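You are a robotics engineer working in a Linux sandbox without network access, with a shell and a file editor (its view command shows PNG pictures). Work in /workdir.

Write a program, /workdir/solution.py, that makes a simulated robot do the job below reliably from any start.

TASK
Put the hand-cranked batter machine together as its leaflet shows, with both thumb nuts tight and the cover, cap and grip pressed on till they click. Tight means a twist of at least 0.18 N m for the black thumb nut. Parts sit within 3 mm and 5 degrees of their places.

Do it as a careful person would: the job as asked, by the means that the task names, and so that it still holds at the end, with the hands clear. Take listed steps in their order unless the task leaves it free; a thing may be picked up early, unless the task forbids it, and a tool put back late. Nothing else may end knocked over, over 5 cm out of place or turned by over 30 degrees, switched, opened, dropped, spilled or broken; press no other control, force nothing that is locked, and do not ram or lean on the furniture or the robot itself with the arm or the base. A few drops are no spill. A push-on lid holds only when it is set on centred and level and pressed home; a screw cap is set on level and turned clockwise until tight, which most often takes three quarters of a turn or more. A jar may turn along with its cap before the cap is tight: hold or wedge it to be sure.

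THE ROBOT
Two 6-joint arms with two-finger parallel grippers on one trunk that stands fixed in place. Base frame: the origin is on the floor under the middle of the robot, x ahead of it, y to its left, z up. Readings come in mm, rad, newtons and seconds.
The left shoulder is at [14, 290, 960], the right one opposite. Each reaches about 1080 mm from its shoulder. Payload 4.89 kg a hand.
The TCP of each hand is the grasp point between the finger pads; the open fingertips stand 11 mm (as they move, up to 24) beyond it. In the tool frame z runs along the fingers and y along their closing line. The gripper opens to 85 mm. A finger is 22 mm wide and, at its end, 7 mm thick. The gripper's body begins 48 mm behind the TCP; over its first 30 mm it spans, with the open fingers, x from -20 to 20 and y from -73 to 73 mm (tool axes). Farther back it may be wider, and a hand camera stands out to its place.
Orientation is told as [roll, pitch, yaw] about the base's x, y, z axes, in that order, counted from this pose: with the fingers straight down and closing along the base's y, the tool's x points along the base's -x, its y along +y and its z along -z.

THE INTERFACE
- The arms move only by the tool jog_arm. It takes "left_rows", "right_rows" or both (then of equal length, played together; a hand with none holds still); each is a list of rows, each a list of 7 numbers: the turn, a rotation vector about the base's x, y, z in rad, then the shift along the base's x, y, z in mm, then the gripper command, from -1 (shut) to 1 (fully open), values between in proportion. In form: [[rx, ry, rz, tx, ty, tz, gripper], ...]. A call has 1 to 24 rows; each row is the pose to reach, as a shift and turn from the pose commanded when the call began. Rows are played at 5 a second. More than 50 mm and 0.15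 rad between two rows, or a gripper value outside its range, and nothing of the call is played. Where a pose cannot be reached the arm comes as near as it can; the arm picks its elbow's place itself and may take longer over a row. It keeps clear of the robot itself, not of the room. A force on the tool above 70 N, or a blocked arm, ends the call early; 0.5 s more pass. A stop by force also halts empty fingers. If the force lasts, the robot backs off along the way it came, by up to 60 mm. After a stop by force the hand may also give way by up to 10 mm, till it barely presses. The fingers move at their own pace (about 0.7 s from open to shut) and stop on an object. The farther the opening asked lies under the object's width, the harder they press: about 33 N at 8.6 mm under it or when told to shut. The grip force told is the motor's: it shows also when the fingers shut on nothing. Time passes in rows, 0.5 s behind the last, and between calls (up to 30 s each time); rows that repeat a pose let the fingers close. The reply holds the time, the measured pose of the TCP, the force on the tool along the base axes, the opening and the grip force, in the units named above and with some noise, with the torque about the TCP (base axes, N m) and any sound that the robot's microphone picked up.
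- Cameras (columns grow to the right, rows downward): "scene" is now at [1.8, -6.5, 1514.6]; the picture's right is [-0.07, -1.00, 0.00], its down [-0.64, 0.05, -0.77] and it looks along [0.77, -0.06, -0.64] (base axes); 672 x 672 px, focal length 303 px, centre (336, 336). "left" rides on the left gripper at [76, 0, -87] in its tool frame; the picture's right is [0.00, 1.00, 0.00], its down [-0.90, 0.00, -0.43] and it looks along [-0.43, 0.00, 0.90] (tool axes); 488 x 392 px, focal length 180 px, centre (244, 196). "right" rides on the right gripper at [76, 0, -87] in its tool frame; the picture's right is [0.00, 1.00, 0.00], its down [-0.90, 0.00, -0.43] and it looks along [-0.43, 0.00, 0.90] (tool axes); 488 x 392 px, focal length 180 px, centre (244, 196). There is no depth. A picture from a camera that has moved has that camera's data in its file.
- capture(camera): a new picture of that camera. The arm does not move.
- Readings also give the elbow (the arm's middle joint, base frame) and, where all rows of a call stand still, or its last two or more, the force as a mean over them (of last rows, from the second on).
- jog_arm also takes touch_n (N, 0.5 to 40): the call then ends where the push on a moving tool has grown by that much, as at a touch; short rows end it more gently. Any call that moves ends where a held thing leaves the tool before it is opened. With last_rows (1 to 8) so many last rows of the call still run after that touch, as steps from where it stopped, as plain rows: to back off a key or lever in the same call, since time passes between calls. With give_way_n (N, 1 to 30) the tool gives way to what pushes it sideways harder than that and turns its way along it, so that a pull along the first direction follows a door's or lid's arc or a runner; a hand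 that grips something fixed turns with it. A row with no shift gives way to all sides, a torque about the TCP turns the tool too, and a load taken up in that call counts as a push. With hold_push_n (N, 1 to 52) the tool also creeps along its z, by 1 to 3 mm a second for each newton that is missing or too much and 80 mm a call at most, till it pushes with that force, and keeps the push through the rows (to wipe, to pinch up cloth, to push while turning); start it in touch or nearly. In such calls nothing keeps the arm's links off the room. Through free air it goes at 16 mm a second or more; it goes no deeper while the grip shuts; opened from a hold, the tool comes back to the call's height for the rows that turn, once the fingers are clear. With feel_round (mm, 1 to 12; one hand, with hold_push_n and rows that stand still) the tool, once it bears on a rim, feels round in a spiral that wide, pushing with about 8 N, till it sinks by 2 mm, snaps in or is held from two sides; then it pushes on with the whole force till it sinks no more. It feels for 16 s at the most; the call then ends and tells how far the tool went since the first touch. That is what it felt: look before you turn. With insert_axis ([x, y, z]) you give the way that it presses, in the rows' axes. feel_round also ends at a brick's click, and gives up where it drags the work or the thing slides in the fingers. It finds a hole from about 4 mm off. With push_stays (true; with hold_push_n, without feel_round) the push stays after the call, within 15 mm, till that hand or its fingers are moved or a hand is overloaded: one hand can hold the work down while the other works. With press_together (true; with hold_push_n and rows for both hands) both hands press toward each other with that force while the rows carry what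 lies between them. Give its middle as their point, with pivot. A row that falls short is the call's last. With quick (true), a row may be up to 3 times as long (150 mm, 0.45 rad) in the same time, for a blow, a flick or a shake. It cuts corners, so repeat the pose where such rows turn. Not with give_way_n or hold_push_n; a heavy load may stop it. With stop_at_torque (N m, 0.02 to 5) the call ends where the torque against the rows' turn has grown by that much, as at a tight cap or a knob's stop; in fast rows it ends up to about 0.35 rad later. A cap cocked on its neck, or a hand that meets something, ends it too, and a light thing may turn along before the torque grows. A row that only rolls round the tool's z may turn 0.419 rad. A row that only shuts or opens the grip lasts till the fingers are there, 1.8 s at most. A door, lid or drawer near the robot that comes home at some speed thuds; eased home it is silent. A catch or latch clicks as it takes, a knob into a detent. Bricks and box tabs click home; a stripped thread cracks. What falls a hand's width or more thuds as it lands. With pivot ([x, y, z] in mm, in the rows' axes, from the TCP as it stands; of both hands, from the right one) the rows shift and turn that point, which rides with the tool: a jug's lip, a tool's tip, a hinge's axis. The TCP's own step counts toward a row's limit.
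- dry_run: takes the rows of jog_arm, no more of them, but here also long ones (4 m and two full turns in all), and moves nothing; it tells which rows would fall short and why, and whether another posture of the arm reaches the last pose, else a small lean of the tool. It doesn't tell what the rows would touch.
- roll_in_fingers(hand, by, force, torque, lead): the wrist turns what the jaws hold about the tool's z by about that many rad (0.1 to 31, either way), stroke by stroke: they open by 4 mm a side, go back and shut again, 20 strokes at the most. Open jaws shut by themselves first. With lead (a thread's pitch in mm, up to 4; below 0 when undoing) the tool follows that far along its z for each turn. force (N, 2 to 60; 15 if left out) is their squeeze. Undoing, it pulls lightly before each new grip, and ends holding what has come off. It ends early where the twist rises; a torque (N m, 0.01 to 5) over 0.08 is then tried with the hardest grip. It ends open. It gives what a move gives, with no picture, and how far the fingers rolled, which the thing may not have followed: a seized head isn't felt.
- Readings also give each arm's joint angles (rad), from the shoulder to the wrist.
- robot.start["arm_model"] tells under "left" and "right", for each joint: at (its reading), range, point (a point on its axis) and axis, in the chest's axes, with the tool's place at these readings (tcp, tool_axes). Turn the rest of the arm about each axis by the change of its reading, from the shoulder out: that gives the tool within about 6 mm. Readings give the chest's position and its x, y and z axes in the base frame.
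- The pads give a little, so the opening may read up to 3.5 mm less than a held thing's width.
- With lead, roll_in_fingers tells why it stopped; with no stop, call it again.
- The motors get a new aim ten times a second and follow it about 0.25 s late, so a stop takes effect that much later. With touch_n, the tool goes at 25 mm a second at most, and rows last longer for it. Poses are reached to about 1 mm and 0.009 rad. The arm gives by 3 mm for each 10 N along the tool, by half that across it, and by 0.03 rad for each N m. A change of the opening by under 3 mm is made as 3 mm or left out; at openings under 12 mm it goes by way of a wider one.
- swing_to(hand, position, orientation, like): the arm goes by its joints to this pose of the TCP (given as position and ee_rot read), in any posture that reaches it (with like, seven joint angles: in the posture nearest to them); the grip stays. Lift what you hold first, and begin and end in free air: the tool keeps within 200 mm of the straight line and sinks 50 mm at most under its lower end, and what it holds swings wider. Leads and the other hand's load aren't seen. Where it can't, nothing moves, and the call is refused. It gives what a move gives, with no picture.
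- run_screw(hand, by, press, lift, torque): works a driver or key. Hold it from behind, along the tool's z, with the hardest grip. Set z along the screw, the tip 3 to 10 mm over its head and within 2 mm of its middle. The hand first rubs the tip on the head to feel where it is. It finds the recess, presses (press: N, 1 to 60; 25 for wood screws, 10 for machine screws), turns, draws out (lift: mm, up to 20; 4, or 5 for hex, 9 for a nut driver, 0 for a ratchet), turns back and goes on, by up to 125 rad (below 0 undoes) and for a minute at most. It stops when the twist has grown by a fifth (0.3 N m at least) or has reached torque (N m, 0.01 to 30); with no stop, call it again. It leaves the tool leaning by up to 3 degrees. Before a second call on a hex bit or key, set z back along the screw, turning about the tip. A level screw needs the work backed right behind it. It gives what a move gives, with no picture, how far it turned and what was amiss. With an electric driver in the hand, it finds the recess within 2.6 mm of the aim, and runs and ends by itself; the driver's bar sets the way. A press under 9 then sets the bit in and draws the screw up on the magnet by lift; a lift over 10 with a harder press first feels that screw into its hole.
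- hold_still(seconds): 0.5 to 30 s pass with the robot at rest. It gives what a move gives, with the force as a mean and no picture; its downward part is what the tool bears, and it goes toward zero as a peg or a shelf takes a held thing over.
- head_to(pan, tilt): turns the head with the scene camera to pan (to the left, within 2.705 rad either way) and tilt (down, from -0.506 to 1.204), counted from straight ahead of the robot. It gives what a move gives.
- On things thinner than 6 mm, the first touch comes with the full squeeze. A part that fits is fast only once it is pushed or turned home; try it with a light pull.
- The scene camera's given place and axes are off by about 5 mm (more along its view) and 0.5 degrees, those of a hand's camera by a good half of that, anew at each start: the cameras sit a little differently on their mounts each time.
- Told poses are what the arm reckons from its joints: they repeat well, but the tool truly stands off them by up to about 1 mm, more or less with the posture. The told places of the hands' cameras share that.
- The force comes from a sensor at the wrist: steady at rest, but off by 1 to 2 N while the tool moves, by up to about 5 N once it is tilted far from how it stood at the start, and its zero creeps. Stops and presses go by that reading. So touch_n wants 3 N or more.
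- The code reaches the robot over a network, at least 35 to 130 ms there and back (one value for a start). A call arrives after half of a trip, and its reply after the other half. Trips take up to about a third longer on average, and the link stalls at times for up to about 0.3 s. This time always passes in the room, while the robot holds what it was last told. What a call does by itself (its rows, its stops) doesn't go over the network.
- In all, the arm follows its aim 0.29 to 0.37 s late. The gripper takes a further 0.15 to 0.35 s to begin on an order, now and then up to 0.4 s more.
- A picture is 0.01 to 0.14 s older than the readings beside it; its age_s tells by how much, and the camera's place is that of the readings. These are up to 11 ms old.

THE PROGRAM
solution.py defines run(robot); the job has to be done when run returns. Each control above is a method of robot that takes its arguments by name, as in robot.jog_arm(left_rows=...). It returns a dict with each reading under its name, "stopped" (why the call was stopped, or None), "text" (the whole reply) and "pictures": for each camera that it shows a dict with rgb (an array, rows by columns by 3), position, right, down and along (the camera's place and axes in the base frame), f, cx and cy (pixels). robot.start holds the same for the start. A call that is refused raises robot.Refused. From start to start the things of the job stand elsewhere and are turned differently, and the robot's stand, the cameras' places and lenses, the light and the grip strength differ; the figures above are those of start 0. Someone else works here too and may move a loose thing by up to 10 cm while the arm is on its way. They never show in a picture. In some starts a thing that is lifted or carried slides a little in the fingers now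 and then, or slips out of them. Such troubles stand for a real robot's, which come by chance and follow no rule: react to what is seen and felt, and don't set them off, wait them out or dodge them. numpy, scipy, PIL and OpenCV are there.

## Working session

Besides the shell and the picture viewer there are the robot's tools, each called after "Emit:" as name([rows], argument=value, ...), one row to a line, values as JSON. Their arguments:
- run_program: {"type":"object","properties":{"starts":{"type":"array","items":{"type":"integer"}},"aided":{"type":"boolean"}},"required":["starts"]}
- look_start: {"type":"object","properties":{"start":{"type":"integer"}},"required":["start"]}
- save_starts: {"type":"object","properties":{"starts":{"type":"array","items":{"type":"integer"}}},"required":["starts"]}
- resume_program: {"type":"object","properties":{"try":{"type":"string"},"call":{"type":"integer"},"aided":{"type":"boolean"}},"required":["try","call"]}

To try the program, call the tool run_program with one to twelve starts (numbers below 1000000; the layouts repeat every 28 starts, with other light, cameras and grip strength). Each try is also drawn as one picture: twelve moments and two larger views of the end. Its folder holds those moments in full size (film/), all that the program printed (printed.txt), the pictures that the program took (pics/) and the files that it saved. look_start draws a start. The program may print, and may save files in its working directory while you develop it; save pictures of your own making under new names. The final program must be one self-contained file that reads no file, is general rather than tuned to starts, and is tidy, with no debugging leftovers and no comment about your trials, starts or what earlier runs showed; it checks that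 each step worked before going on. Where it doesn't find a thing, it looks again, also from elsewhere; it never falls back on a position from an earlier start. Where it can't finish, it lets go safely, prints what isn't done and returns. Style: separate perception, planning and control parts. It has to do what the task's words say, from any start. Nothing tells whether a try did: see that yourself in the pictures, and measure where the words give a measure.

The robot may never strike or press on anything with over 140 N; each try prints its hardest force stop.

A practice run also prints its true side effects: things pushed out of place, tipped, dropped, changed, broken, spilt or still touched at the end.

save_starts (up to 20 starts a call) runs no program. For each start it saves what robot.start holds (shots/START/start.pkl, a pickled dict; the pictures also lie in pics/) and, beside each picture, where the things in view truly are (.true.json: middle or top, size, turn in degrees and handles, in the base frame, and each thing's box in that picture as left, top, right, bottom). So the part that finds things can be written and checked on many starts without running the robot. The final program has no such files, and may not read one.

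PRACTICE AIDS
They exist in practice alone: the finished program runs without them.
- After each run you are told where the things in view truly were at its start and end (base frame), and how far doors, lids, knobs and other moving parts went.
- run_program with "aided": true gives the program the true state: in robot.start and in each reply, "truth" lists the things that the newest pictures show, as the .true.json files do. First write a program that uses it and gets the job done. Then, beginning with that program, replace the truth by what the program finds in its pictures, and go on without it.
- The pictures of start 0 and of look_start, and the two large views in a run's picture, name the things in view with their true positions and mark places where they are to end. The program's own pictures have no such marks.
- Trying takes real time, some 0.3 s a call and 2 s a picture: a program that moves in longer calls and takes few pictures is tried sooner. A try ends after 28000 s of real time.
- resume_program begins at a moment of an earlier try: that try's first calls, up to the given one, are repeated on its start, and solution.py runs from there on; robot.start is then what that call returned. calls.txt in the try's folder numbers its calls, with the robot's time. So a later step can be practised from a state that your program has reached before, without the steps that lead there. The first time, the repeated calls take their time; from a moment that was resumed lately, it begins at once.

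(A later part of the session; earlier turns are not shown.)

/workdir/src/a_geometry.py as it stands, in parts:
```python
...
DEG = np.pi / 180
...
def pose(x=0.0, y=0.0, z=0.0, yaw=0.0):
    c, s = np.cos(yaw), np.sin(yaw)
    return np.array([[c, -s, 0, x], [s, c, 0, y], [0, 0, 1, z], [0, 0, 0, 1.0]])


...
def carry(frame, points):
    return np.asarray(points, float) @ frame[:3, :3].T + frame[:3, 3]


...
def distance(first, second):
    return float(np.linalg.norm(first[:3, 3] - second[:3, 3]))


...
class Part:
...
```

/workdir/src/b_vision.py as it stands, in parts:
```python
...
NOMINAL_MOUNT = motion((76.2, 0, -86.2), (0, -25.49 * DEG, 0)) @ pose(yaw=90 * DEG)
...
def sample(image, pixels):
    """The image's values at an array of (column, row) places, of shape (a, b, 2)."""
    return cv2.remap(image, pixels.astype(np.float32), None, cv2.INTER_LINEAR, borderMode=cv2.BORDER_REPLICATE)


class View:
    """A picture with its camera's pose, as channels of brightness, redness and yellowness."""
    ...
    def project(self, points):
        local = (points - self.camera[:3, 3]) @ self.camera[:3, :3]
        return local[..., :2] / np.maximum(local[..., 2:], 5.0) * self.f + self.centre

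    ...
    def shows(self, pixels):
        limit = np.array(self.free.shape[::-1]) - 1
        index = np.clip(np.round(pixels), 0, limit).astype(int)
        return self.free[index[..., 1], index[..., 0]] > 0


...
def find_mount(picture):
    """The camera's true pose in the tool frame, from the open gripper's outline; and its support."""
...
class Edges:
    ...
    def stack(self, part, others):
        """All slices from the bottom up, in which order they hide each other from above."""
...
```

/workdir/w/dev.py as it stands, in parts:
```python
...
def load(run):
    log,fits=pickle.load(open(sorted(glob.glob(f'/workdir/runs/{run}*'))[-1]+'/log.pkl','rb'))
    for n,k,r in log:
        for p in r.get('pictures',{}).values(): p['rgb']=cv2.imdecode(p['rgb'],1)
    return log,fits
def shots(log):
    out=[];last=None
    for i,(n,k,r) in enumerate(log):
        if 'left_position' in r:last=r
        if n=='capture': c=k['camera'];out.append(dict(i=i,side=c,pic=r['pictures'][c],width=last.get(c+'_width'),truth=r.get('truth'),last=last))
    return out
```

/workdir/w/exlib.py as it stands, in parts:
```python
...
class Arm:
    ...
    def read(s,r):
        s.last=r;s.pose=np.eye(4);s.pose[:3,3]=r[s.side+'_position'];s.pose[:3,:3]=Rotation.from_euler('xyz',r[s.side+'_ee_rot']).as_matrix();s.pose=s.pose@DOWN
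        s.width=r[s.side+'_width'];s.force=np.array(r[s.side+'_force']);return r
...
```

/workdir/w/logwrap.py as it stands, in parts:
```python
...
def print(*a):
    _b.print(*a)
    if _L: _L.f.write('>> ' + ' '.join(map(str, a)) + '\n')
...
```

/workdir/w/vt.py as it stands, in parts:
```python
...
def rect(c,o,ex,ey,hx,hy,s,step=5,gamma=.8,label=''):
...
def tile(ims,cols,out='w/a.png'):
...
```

View /workdir/w/a.png

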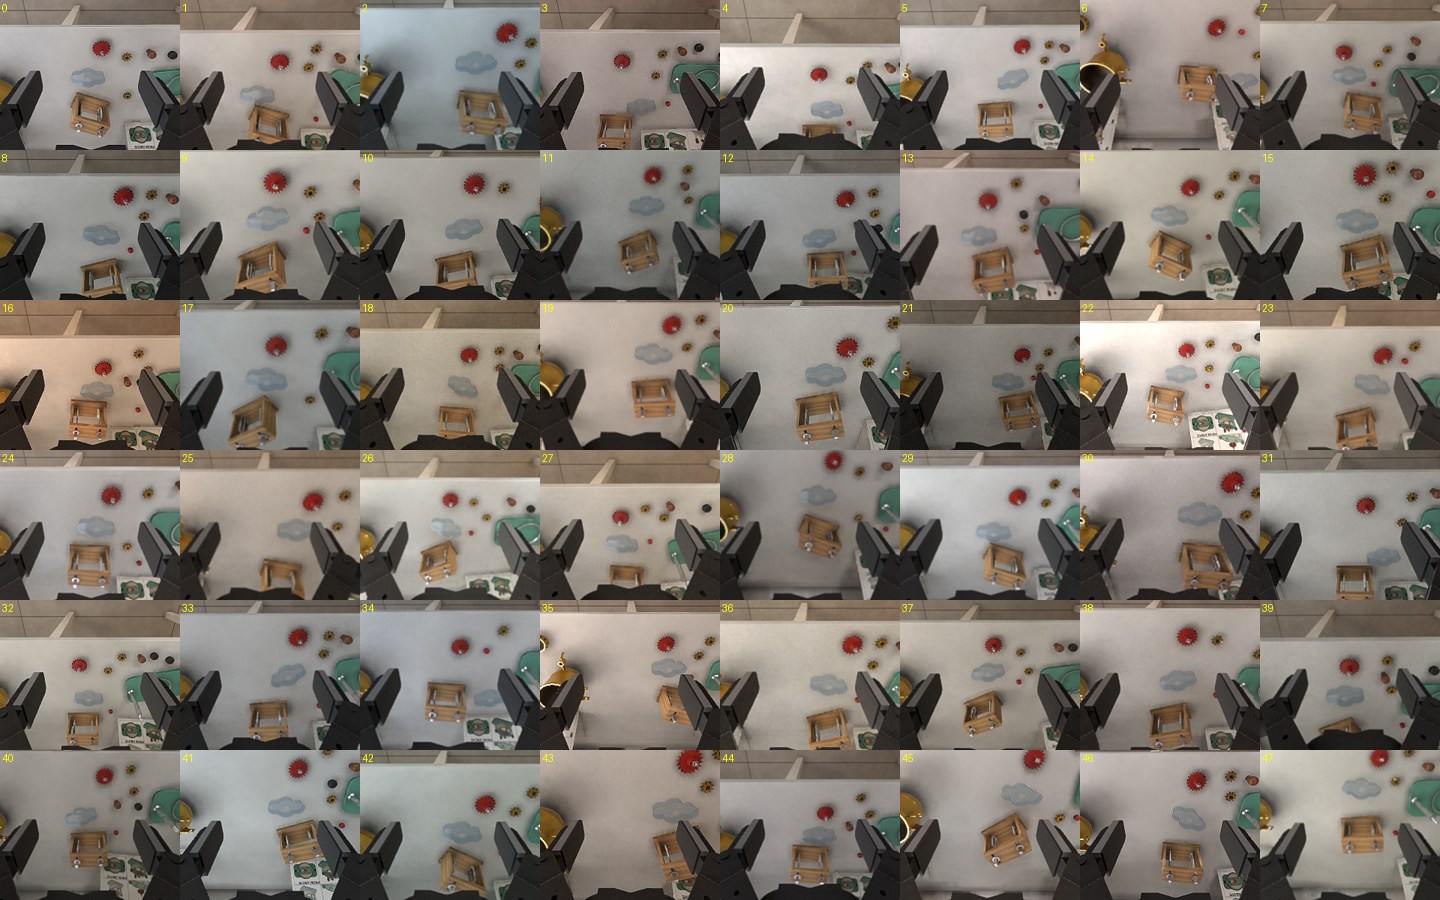

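Emit:
run_program(starts=[2,13,16,17,21,22], aided=true)

```text
start 2: the program ran to its end; ended at 9 s after 8 calls; force stops 0; side effects: none; picture: runs/014_start2/film.png
truly, at the start (base frame, mm): batter machine stand middle [800.0, -39.0, 813.0], turned -85.0 degrees; enamel batter bowl middle [728.0, 260.0, 786.0], turned -88.0 degrees; gear bridge middle [909.0, 251.0, 762.0], turned -103.0 degrees; paddle beater middle [901.0, -312.0, 809.0], turned -97.0 degrees; small gear middle [668.0, -221.0, 746.0], turned -90.0 degrees; paddle beater middle [892.0, -393.0, 809.0], turned -97.0 degrees; small gear middle [739.0, -236.0, 746.0], turned -96.0 degrees; large gear middle [638.0, -296.0, 764.0], turned -74.0 degrees; crank arm middle [635.0, 121.0, 755.0], turned -110.0 degrees; black thumb nut middle [619.0, 9.0, 748.0], turned -114.0 degrees; black thumb nut middle [676.0, -71.0, 748.0], turned -81.0 degrees; gear cover middle [729.0, -376.0, 754.0], turned -86.0 degrees; red hub cap middle [696.0, -147.0, 747.0], turned -100.0 degrees; wooden crank grip middle [642.0, -154.0, 758.0], turned -114.0 degrees; drying rest middle [909.0, 251.0, 746.0], turned -103.0 degrees; beater holder middle [897.0, -353.0, 792.0], turned -97.0 degrees
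truly, at the end (base frame, mm): batter machine stand middle [800.0, -39.0, 813.0], turned -85.0 degrees; enamel batter bowl middle [728.0, 260.0, 786.0], turned -88.0 degrees; gear bridge middle [909.0, 251.0, 762.0], turned -103.0 degrees; paddle beater middle [901.0, -312.0, 809.0], turned -97.0 degrees; small gear middle [668.0, -221.0, 746.0], turned -90.0 degrees; paddle beater middle [892.0, -393.0, 809.0], turned -97.0 degrees; small gear middle [739.0, -236.0, 746.0], turned -96.0 degrees; large gear middle [638.0, -296.0, 764.0], turned -74.0 degrees; crank arm middle [635.0, 121.0, 755.0], turned -110.0 degrees; black thumb nut middle [619.0, 9.0, 748.0], turned -114.0 degrees; black thumb nut middle [676.0, -71.0, 748.0], turned -81.0 degrees; gear cover middle [729.0, -376.0, 754.0], turned -86.0 degrees; red hub cap middle [696.0, -147.0, 747.0], turned -100.0 degrees; wooden crank grip middle [642.0, -154.0, 758.0], turned -114.0 degrees; beater holder middle [897.0, -353.0, 792.0], turned -97.0 degrees; batter machine leaflet middle [1117.0, -55.0, 873.0], turned -82.0 degrees
real time 8 cpu 0

start 13: the program ran to its end; ended at 8 s after 8 calls; force stops 0; side effects: none; picture: runs/014_start13/film.png
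truly, at the start (base frame, mm): batter machine stand middle [757.0, -2.0, 813.0], turned -91.0 degrees; enamel batter bowl middle [705.0, 251.0, 786.0], turned -95.0 degrees; gear bridge middle [918.0, 135.0, 762.0], turned -83.0 degrees; paddle beater middle [905.0, -229.0, 809.0], turned -71.0 degrees; small gear middle [611.0, -206.0, 746.0], turned -90.0 degrees; paddle beater middle [930.0, -306.0, 809.0], turned -71.0 degrees; small gear middle [771.0, -164.0, 746.0], turned -101.0 degrees; large gear middle [667.0, -287.0, 764.0], turned -92.0 degrees; crank arm middle [603.0, 11.0, 755.0], turned -89.0 degrees; black thumb nut middle [654.0, 97.0, 748.0], turned -105.0 degrees; black thumb nut middle [715.0, -173.0, 748.0], turned -88.0 degrees; gear cover middle [795.0, -318.0, 754.0], turned -89.0 degrees; red hub cap middle [879.0, -105.0, 747.0], turned -100.0 degrees; wooden crank grip middle [658.0, -123.0, 758.0], turned -88.0 degrees; beater holder middle [917.0, -268.0, 792.0], turned -71.0 degrees
truly, at the end (base frame, mm): batter machine stand middle [757.0, -2.0, 813.0], turned -91.0 degrees; enamel batter bowl middle [705.0, 251.0, 786.0], turned -95.0 degrees; gear bridge middle [918.0, 135.0, 762.0], turned -83.0 degrees; paddle beater middle [905.0, -229.0, 809.0], turned -71.0 degrees; small gear middle [611.0, -206.0, 746.0], turned -90.0 degrees; paddle beater middle [930.0, -306.0, 809.0], turned -71.0 degrees; small gear middle [771.0, -164.0, 746.0], turned -101.0 degrees; large gear middle [667.0, -287.0, 764.0], turned -92.0 degrees; crank arm middle [603.0, 11.0, 755.0], turned -89.0 degrees; black thumb nut middle [654.0, 97.0, 748.0], turned -105.0 degrees; black thumb nut middle [715.0, -173.0, 748.0], turned -88.0 degrees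; gear cover middle [795.0, -318.0, 754.0], turned -89.0 degrees; red hub cap middle [879.0, -105.0, 747.0], turned -100.0 degrees; wooden crank grip middle [658.0, -123.0, 758.0], turned -88.0 degrees; beater holder middle [917.0, -268.0, 792.0], turned -71.0 degrees; drying rest middle [918.0, 135.0, 746.0], turned -83.0 degrees
real time 7 cpu 0

start 16: the program ran to its end; ended at 9 s after 8 calls; force stops 0; side effects: none; picture: runs/014_start16/film.png
truly, at the start (base frame, mm): batter machine stand middle [758.0, -9.0, 813.0], turned -85.0 degrees; enamel batter bowl middle [705.0, 244.0, 786.0], turned -79.0 degrees; gear bridge middle [912.0, 182.0, 762.0], turned -100.0 degrees; paddle beater middle [885.0, -338.0, 809.0], turned -95.0 degrees; small gear middle [628.0, -210.0, 746.0], turned -66.0 degrees; paddle beater middle [878.0, -419.0, 809.0], turned -95.0 degrees; small gear middle [691.0, -169.0, 746.0], turned -91.0 degrees; large gear middle [685.0, -324.0, 764.0], turned -69.0 degrees; crank arm middle [612.0, 77.0, 755.0], turned -100.0 degrees; black thumb nut middle [649.0, -9.0, 748.0], turned -97.0 degrees; black thumb nut middle [746.0, -185.0, 748.0], turned -56.0 degrees; gear cover middle [778.0, -344.0, 754.0], turned -90.0 degrees; red hub cap middle [887.0, -173.0, 747.0], turned -98.0 degrees; wooden crank grip middle [732.0, -239.0, 758.0], turned -74.0 degrees; drying rest middle [912.0, 182.0, 746.0], turned -100.0 degrees
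truly, at the end (base frame, mm): batter machine stand middle [758.0, -9.0, 813.0], turned -85.0 degrees; enamel batter bowl middle [705.0, 244.0, 786.0], turned -79.0 degrees; gear bridge middle [912.0, 182.0, 762.0], turned -100.0 degrees; paddle beater middle [885.0, -338.0, 809.0], turned -95.0 degrees; small gear middle [628.0, -210.0, 746.0], turned -66.0 degrees; paddle beater middle [878.0, -419.0, 809.0], turned -95.0 degrees; small gear middle [691.0, -169.0, 746.0], turned -91.0 degrees; large gear middle [685.0, -324.0, 764.0], turned -69.0 degrees; crank arm middle [612.0, 77.0, 755.0], turned -100.0 degrees; black thumb nut middle [649.0, -9.0, 748.0], turned -97.0 degrees; black thumb nut middle [746.0, -185.0, 748.0], turned -56.0 degrees; gear cover middle [778.0, -344.0, 754.0], turned -90.0 degrees; red hub cap middle [887.0, -173.0, 747.0], turned -98.0 degrees; wooden crank grip middle [732.0, -239.0, 758.0], turned -74.0 degrees; beater holder middle [881.0, -378.0, 792.0], turned -95.0 degrees; drying rest middle [912.0, 182.0, 746.0], turned -100.0 degrees
real time 7 cpu 0

start 17: the program ran to its end; ended at 9 s after 8 calls; force stops 0; side effects: none; picture: runs/014_start17/film.png
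truly, at the start (base frame, mm): batter machine stand middle [744.0, -46.0, 813.0], turned -88.0 degrees; enamel batter bowl middle [717.0, 241.0, 786.0], turned -97.0 degrees; gear bridge middle [898.0, 267.0, 762.0], turned -71.0 degrees; paddle beater middle [892.0, -345.0, 809.0], turned -55.0 degrees; small gear middle [631.0, -194.0, 746.0], turned -97.0 degrees; paddle beater middle [938.0, -411.0, 809.0], turned -55.0 degrees; small gear middle [861.0, -194.0, 746.0], turned -84.0 degrees; large gear middle [665.0, -309.0, 764.0], turned -104.0 degrees; crank arm middle [617.0, 77.0, 755.0], turned -92.0 degrees; black thumb nut middle [636.0, -5.0, 748.0], turned -93.0 degrees; black thumb nut middle [631.0, -55.0, 748.0], turned -79.0 degrees; gear cover middle [770.0, -336.0, 754.0], turned -100.0 degrees; red hub cap middle [858.0, -137.0, 747.0], turned -121.0 degrees; wooden crank grip middle [621.0, -122.0, 758.0], turned -79.0 degrees; beater holder middle [915.0, -378.0, 792.0], turned -55.0 degrees; drying rest middle [898.0, 267.0, 746.0], turned -71.0 degrees
truly, at the end (base frame, mm): batter machine stand middle [744.0, -46.0, 813.0], turned -88.0 degrees; enamel batter bowl middle [717.0, 241.0, 786.0], turned -97.0 degrees; gear bridge middle [898.0, 267.0, 762.0], turned -71.0 degrees; paddle beater middle [892.0, -345.0, 809.0], turned -55.0 degrees; small gear middle [631.0, -194.0, 746.0], turned -97.0 degrees; paddle beater middle [938.0, -411.0, 809.0], turned -55.0 degrees; small gear middle [861.0, -194.0, 746.0], turned -84.0 degrees; large gear middle [665.0, -309.0, 764.0], turned -104.0 degrees; crank arm middle [617.0, 77.0, 755.0], turned -92.0 degrees; black thumb nut middle [636.0, -5.0, 748.0], turned -93.0 degrees; black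 thumb nut middle [631.0, -55.0, 748.0], turned -79.0 degrees; gear cover middle [770.0, -336.0, 754.0], turned -100.0 degrees; red hub cap middle [858.0, -137.0, 747.0], turned -121.0 degrees; wooden crank grip middle [621.0, -122.0, 758.0], turned -79.0 degrees; beater holder middle [915.0, -378.0, 792.0], turned -55.0 degrees; batter machine leaflet middle [1102.0, 57.0, 873.0], turned -91.0 degrees
real time 8 cpu 0

start 21: the program ran to its end; ended at 9 s after 8 calls; force stops 0; side effects: none; picture: runs/014_start21/film.png
truly, at the start (base frame, mm): batter machine stand middle [758.0, -26.0, 813.0], turned -86.0 degrees; enamel batter bowl middle [694.0, 258.0, 786.0], turned -85.0 degrees; gear bridge middle [866.0, 255.0, 762.0], turned -91.0 degrees; paddle beater middle [895.0, -250.0, 809.0], turned -74.0 degrees; small gear middle [668.0, -199.0, 746.0], turned -67.0 degrees; paddle beater middle [917.0, -328.0, 809.0], turned -74.0 degrees; small gear middle [731.0, -218.0, 746.0], turned -73.0 degrees; large gear middle [679.0, -290.0, 764.0], turned -91.0 degrees; crank arm middle [625.0, 116.0, 755.0], turned -74.0 degrees; black thumb nut middle [625.0, -8.0, 748.0], turned -87.0 degrees; black thumb nut middle [624.0, -64.0, 748.0], turned -89.0 degrees; gear cover middle [791.0, -335.0, 754.0], turned -92.0 degrees; red hub cap middle [778.0, -235.0, 747.0], turned -81.0 degrees; wooden crank grip middle [618.0, -108.0, 758.0], turned -82.0 degrees; drying rest middle [866.0, 255.0, 746.0], turned -91.0 degrees
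truly, at the end (base frame, mm): batter machine stand middle [758.0, -26.0, 813.0], turned -86.0 degrees; enamel batter bowl middle [694.0, 258.0, 786.0], turned -85.0 degrees; gear bridge middle [866.0, 255.0, 762.0], turned -91.0 degrees; paddle beater middle [895.0, -250.0, 809.0], turned -74.0 degrees; small gear middle [668.0, -199.0, 746.0], turned -67.0 degrees; paddle beater middle [917.0, -328.0, 809.0], turned -74.0 degrees; small gear middle [731.0, -218.0, 746.0], turned -73.0 degrees; large gear middle [679.0, -290.0, 764.0], turned -91.0 degrees; crank arm middle [625.0, 116.0, 755.0], turned -74.0 degrees; black thumb nut middle [625.0, -8.0, 748.0], turned -87.0 degrees; black thumb nut middle [624.0, -64.0, 748.0], turned -89.0 degrees; gear cover middle [791.0, -335.0, 754.0], turned -92.0 degrees; red hub cap middle [778.0, -235.0, 747.0], turned -81.0 degrees; wooden crank grip middle [618.0, -108.0, 758.0], turned -82.0 degrees; beater holder middle [906.0, -289.0, 792.0], turned -74.0 degrees; batter machine leaflet middle [1116.0, 26.0, 873.0], turned -95.0 degrees
real time 8 cpu 0

start 22: the program ran to its end; ended at 9 s after 8 calls; force stops 0; side effects: none; picture: runs/014_start22/film.png
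truly, at the start (base frame, mm): batter machine stand middle [784.0, -32.0, 813.0], turned -106.0 degrees; enamel batter bowl middle [678.0, 212.0, 786.0], turned -86.0 degrees; gear bridge middle [854.0, 269.0, 762.0], turned -88.0 degrees; paddle beater middle [902.0, -357.0, 809.0], turned -104.0 degrees; small gear middle [649.0, -240.0, 746.0], turned -111.0 degrees; paddle beater middle [883.0, -436.0, 809.0], turned -104.0 degrees; small gear middle [749.0, -230.0, 746.0], turned -101.0 degrees; large gear middle [672.0, -319.0, 764.0], turned -82.0 degrees; crank arm middle [650.0, 72.0, 755.0], turned -83.0 degrees; black thumb nut middle [653.0, -3.0, 748.0], turned -94.0 degrees; black thumb nut middle [621.0, -77.0, 748.0], turned -96.0 degrees; gear cover middle [769.0, -339.0, 754.0], turned -88.0 degrees; red hub cap middle [835.0, -227.0, 747.0], turned -114.0 degrees; wooden crank grip middle [653.0, -152.0, 758.0], turned -116.0 degrees; drying rest middle [854.0, 269.0, 746.0], turned -88.0 degrees
truly, at the end (base frame, mm): batter machine stand middle [784.0, -32.0, 813.0], turned -106.0 degrees; enamel batter bowl middle [678.0, 212.0, 786.0], turned -86.0 degrees; gear bridge middle [854.0, 269.0, 762.0], turned -88.0 degrees; paddle beater middle [902.0, -357.0, 809.0], turned -104.0 degrees; small gear middle [649.0, -240.0, 746.0], turned -111.0 degrees; paddle beater middle [883.0, -436.0, 809.0], turned -104.0 degrees; small gear middle [749.0, -230.0, 746.0], turned -101.0 degrees; large gear middle [672.0, -319.0, 764.0], turned -82.0 degrees; crank arm middle [650.0, 72.0, 755.0], turned -83.0 degrees; black thumb nut middle [653.0, -3.0, 748.0], turned -94.0 degrees; black thumb nut middle [621.0, -77.0, 748.0], turned -96.0 degrees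; gear cover middle [769.0, -339.0, 754.0], turned -88.0 degrees; red hub cap middle [835.0, -227.0, 747.0], turned -114.0 degrees; wooden crank grip middle [653.0, -152.0, 758.0], turned -116.0 degrees; beater holder middle [893.0, -397.0, 792.0], turned -104.0 degrees; batter machine leaflet middle [1056.0, -75.0, 873.0], turned -80.0 degrees
real time 7 cpu 0
```

```bash
cd /workdir && cat > w/t7.py <<'E'
exec(open('w/dev.py').read())
ims=[]
for d in sorted(glob.glob('runs/01[34]_*')):
    S=shots(load(d[5:]+'/..'+d[4:])[0]) if 0 else shots(load(d[5:-1]+'['+d[-1]+']/../'+d[5:-1]+'['+d[-1]+']/pics/../../'+d[5:])[0]) if 0 else None
E
python3 - <<'E'
s=open('/workdir/w/dev.py').read()
s=s.replace("open(sorted(glob.glob(f'/workdir/runs/{run}*'))[-1]+'/log.pkl','rb')","open(sorted(glob.glob(f'/workdir/runs/{run}*'))[0]+'/log.pkl','rb')")
open('/workdir/w/dev.py','w').write(s)
E
cat > w/t7.py <<'E'
exec(open('w/dev.py').read())
ims=[]
for d in sorted(glob.glob('runs/01[34]_*')):
    S=shots(load(d[5:])[0]);o=[]
    for s in S:
        m,sup=find_mount(s['pic']);o.append('%s %.2f f%.0f'%(m[:3,3]-NOMINAL_MOUNT[:3,3],sup,s['pic']['f']))
    print(d,*o)
    if d[-2:] in('13','21','22'): ims+=[Image.fromarray(s['pic']['rgb']).crop((60,30,430,330)) for s in S]
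tile(ims,4)
E
python3 w/t7.py
```

```text
runs/013_start10 [-1.28  0.61  2.58] 0.80 f180 [-0.19 -0.9  -2.28] 0.72 f180 [-1.25  0.61  2.63] 0.82 f180 [-0.15 -0.83 -2.24] 0.75 f180
runs/013_start12 [ 1.93  1.34 -1.75] 0.84 f180 [ 1.67 -0.64 -4.59] 0.80 f180 [ 1.93  1.4  -1.76] 0.78 f180 [ 1.68 -0.62 -4.58] 0.76 f180
runs/014_start13 [2.03 2.65 0.93] 0.81 f180 [-1.39  2.2   6.8 ] 0.62 f180 [2.01 2.6  0.88] 0.78 f180 [-1.44  2.03  6.69] 0.66 f180
runs/014_start16 [ 1.87  3.28 -2.62] 0.82 f180 [-2.23 -1.02  0.64] 0.81 f180 [ 1.92  3.27 -2.56] 0.76 f180 [-2.16 -1.02  0.69] 0.75 f180
runs/014_start17 [ 2.68  0.52 -2.87] 0.82 f180 [-2.35 -0.79  3.99] 0.76 f180 [ 2.74  0.51 -2.82] 0.75 f180 [-2.27 -0.75  3.98] 0.75 f180
runs/014_start2 [-1.27  0.78  3.07] 0.82 f180 [-0.79 -0.16  1.47] 0.72 f180 [-1.27  0.82  3.05] 0.76 f180 [-0.82 -0.14  1.4 ] 0.72 f180
runs/014_start21 [-2.09 -0.37 -0.98] 0.83 f180 [ 1.49  0.8  -0.56] 0.79 f180 [-2.05 -0.35 -0.91] 0.81 f180 [ 1.54  0.84 -0.55] 0.70 f180
runs/014_start22 [-2.67  1.41 -2.32] 0.80 f180 [-0.06 -3.86  2.49] 0.77 f180 [-2.57  1.39 -2.2 ] 0.70 f180 [-0.07 -3.83  2.44] 0.75 f180
```

View /workdir/w/a.png

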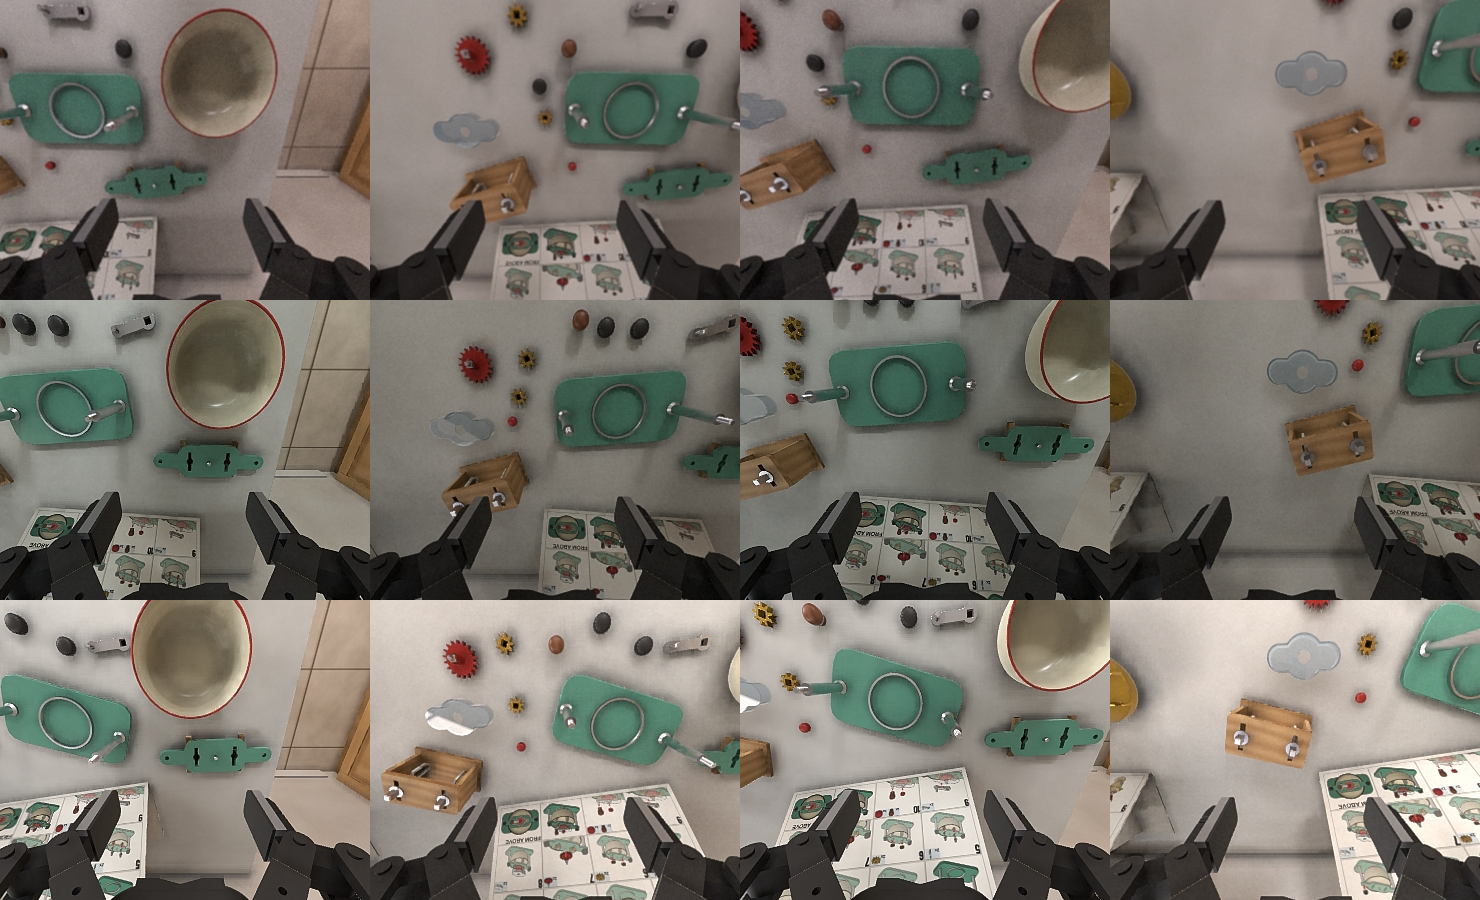

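```bash
cd /workdir && cat >> w/dev.py <<'E'
KINDS={'batter machine stand':'stand','enamel batter bowl':'bowl','gear bridge':'bridge','paddle beater':'beater','small gear':'small gear','large gear':'large gear','crank arm':'crank','black thumb nut':'nut','gear cover':'cover','red hub cap':'cap','wooden crank grip':'grip','beater holder':'holder'}
def true_parts(things):
    out=[]
    for t in things:
        k=KINDS.get(t['name'])
        if not k:continue
        T=pose(*t['centre'][:2],t['foot_top_z'][0]+(92 if k=='beater' else 0),t['yaw']*DEG)@pose(-25.5 if k=='crank' else 0)
        if not any(p.kind==k and distance(p.pose,T)<3 for p in out):out.append(Part(k,T))
    return out
def surveys(pat='runs/01[34]_*'):
    for d in sorted(glob.glob(pat)):
        S=shots(load(d[5:])[0]);things=sum((s['truth'] for s in S),[])
        M={s['side']:find_mount(s['pic'])[0] for s in S[:2]}
        yield d[9:],[View(s['pic'],M[s['side']],85) for s in S],true_parts(things),things
E
cat > w/t7.py <<'E'
exec(open('w/dev.py').read());import vt
pts={'stand':[(70,40,16),(-70,-40,16),(0,0,16)],'bridge':[(20,15,10),(-20,-15,10),(80,0,10)],'holder':[(0,0,104),(15,20,104),(-15,-20,104)],'nut':[(0,0,12),(5,0,10)],'cap':[(0,0,10)],'grip':[(0,0,25)],'small gear':[(9,0,12),(-8,0,12),(0,8,12)],'large gear':[(17,0,12),(-17,0,12)],'cover':[(40,0,27),(-40,0,27),(0,22,27),(0,-22,27)],'crank':[(25,0,9)],'bowl':[(0,0,5),(0,50,30),(50,0,30)]}
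st={k:[] for k in pts};ims=[]
for n,V,P,things in surveys():
    for v in V:
        for p in P:
            if p.kind in pts:
                px=v.project(carry(p.pose,pts[p.kind]));c=sample(v.channels,px[None])[0][v.shows(px)]
                if np.linalg.norm((p.pose-v.camera)[:2,3])<260: st[p.kind]+=list(np.c_[c[:,0],c[:,1:]/c[:,:1]])
    for t in things:
        if 'machine leaflet' in t['name']:
            print(n,t['centre'],t['size'],t['yaw'],t['tilt'],t['foot_top_z'])
            if n in('start22','start17'):
                T=pose(*t['centre'],t['yaw']*DEG);ims.append(vt.rect(shots(load('014_'+n)[0])[2]['pic'],T[:3,3],T[:3,0],T[:3,:3]@[0,.5,.866],240,170,1.5 if 0 else 2,step=20))
            break
    r=[t for t in things if 'drying' in t['name']][0]
print(r)
for k,a in st.items(): print(k,len(a),*np.percentile(a,[8,50,92],axis=0).T)
L=[(t['centre'][:2],t['yaw']) for f in glob.glob('shots/*/pics/*.true.json') for t in (lambda d:d if isinstance(d,list) else d['things'])(json.load(open(f))) if 'machine leaflet' in t['name']];print(sorted({(*a,b) for a,b in L}))
tile(ims[:1],2)
E
python3 w/t7.py
```

```text
start10 [1121.0, -4.0, 873.0] [420.0, 193.0, 265.0] -84.0 0 [740.0, 1005.0]
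start17 [1102.0, 57.0, 873.0] [420.0, 193.0, 265.0] -91.0 0 [740.0, 1005.0]
start2 [1117.0, -55.0, 873.0] [420.0, 193.0, 265.0] -82.0 0 [740.0, 1005.0]
start21 [1116.0, 26.0, 873.0] [420.0, 193.0, 265.0] -95.0 0 [740.0, 1005.0]
start22 [1056.0, -75.0, 873.0] [420.0, 193.0, 265.0] -80.0 0 [740.0, 1005.0]
{'name': 'drying rest', 'centre': [854.0, 269.0, 746.0], 'size': [124.0, 84.0, 12.0], 'yaw': -88.0, 'tilt': 0, 'foot_top_z': [740.0, 752.0]}
stand 72 [0.55 0.61 0.72] [-0.5  -0.46 -0.4 ] [-0.13 -0.1  -0.08]
bridge 33 [0.51 0.54 0.59] [-0.46 -0.44 -0.42] [-0.11 -0.09 -0.07]
holder 26 [0.64 0.68 0.72] [0.26 0.29 0.31] [0.39 0.43 0.46]
nut 88 [0.23 0.28 0.34] [-0.03  0.    0.05] [-0.06 -0.02  0.04]
cap 22 [0.39 0.44 0.52] [0.93 1.17 1.33] [0.48 0.63 0.74]
grip 17 [0.38 0.42 0.48] [0.44 0.47 0.5 ] [0.43 0.46 0.5 ]
small gear 116 [0.49 0.58 0.72] [0.19 0.26 0.32] [0.51 0.66 0.78]
large gear 25 [0.34 0.41 0.79] [0.24 1.24 1.37] [0.06 0.66 0.76]
cover 64 [0.8  0.86 1.13] [-0.08 -0.06 -0.04] [-0.11 -0.08 -0.07]
crank 19 [0.73 0.88 1.02] [-0.02  0.    0.02] [-0.06 -0.03 -0.  ]
bowl 48 [0.44 0.56 0.97] [0.02 0.06 0.13] [0.1  0.19 0.26]
[]
```

View /workdir/w/a.png

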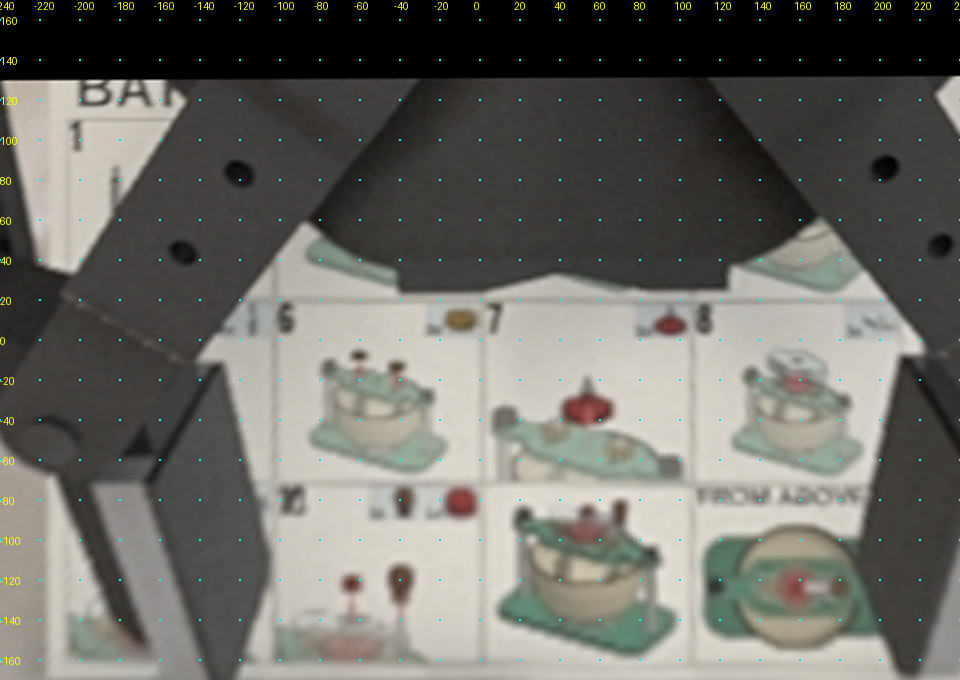

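```bash
cd /workdir && cat > w/t7.py <<'E'
exec(open('w/dev.py').read())
U,W=np.meshgrid(np.arange(-230,231,2.),np.arange(-10,200,2.));acc=0;cnt=0
for n,V,P,things in surveys():
    for t in [t for t in things if 'machine leaflet' in t['name']][:1]:
        T=pose(*t['centre'][:2],740,t['yaw']*DEG)@pose(0,-96.5)
        for v in V:
            px=v.project(carry(T,np.stack([U,W*.5,W*.866],-1)));m=v.shows(px);acc=acc+sample(v.rgb,px)*m[...,None];cnt=cnt+m
a=acc/np.maximum(cnt,1)[...,None];r=ndimage.gaussian_filter(a[...,0]-a[...,1],2)
for sg in(1,-1):
    q=sg*r;i,j=np.nonzero((q==ndimage.maximum_filter(q,13))&(q>.05));print([(int(U[a,b]),int(W[a,b]),round(float(r[a,b]),2)) for a,b in zip(i,j)])
Image.fromarray((np.clip(a[::-1]*.65,0,1)*255).astype('u1')).resize((693,315),Image.BICUBIC).save('w/a.png')
E
python3 w/t7.py
```

```text
[(-66, 18, 0.13), (-164, 22, 0.15), (-64, 48, 0.12), (150, 48, 0.19), (-40, 50, 0.09), (50, 76, 0.13), (-10, 88, 0.28), (50, 134, 0.29), (152, 146, 0.11), (92, 174, 0.14), (-12, 176, 0.06)]
[(-94, 18, -0.07), (-194, 24, -0.08), (70, 26, -0.21), (186, 34, -0.15), (116, 36, -0.16), (20, 38, -0.19), (116, 62, -0.16), (186, 62, -0.16), (70, 64, -0.11), (28, 76, -0.1), (76, 106, -0.1), (-136, 110, -0.13), (-36, 110, -0.13), (166, 110, -0.1), (46, 112, -0.13), (-174, 118, -0.12), (-74, 118, -0.11), (130, 118, -0.09), (-52, 144, -0.1), (-150, 146, -0.1), (-122, 178, -0.06), (-38, 198, -0.12), (164, 198, -0.12)]
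```

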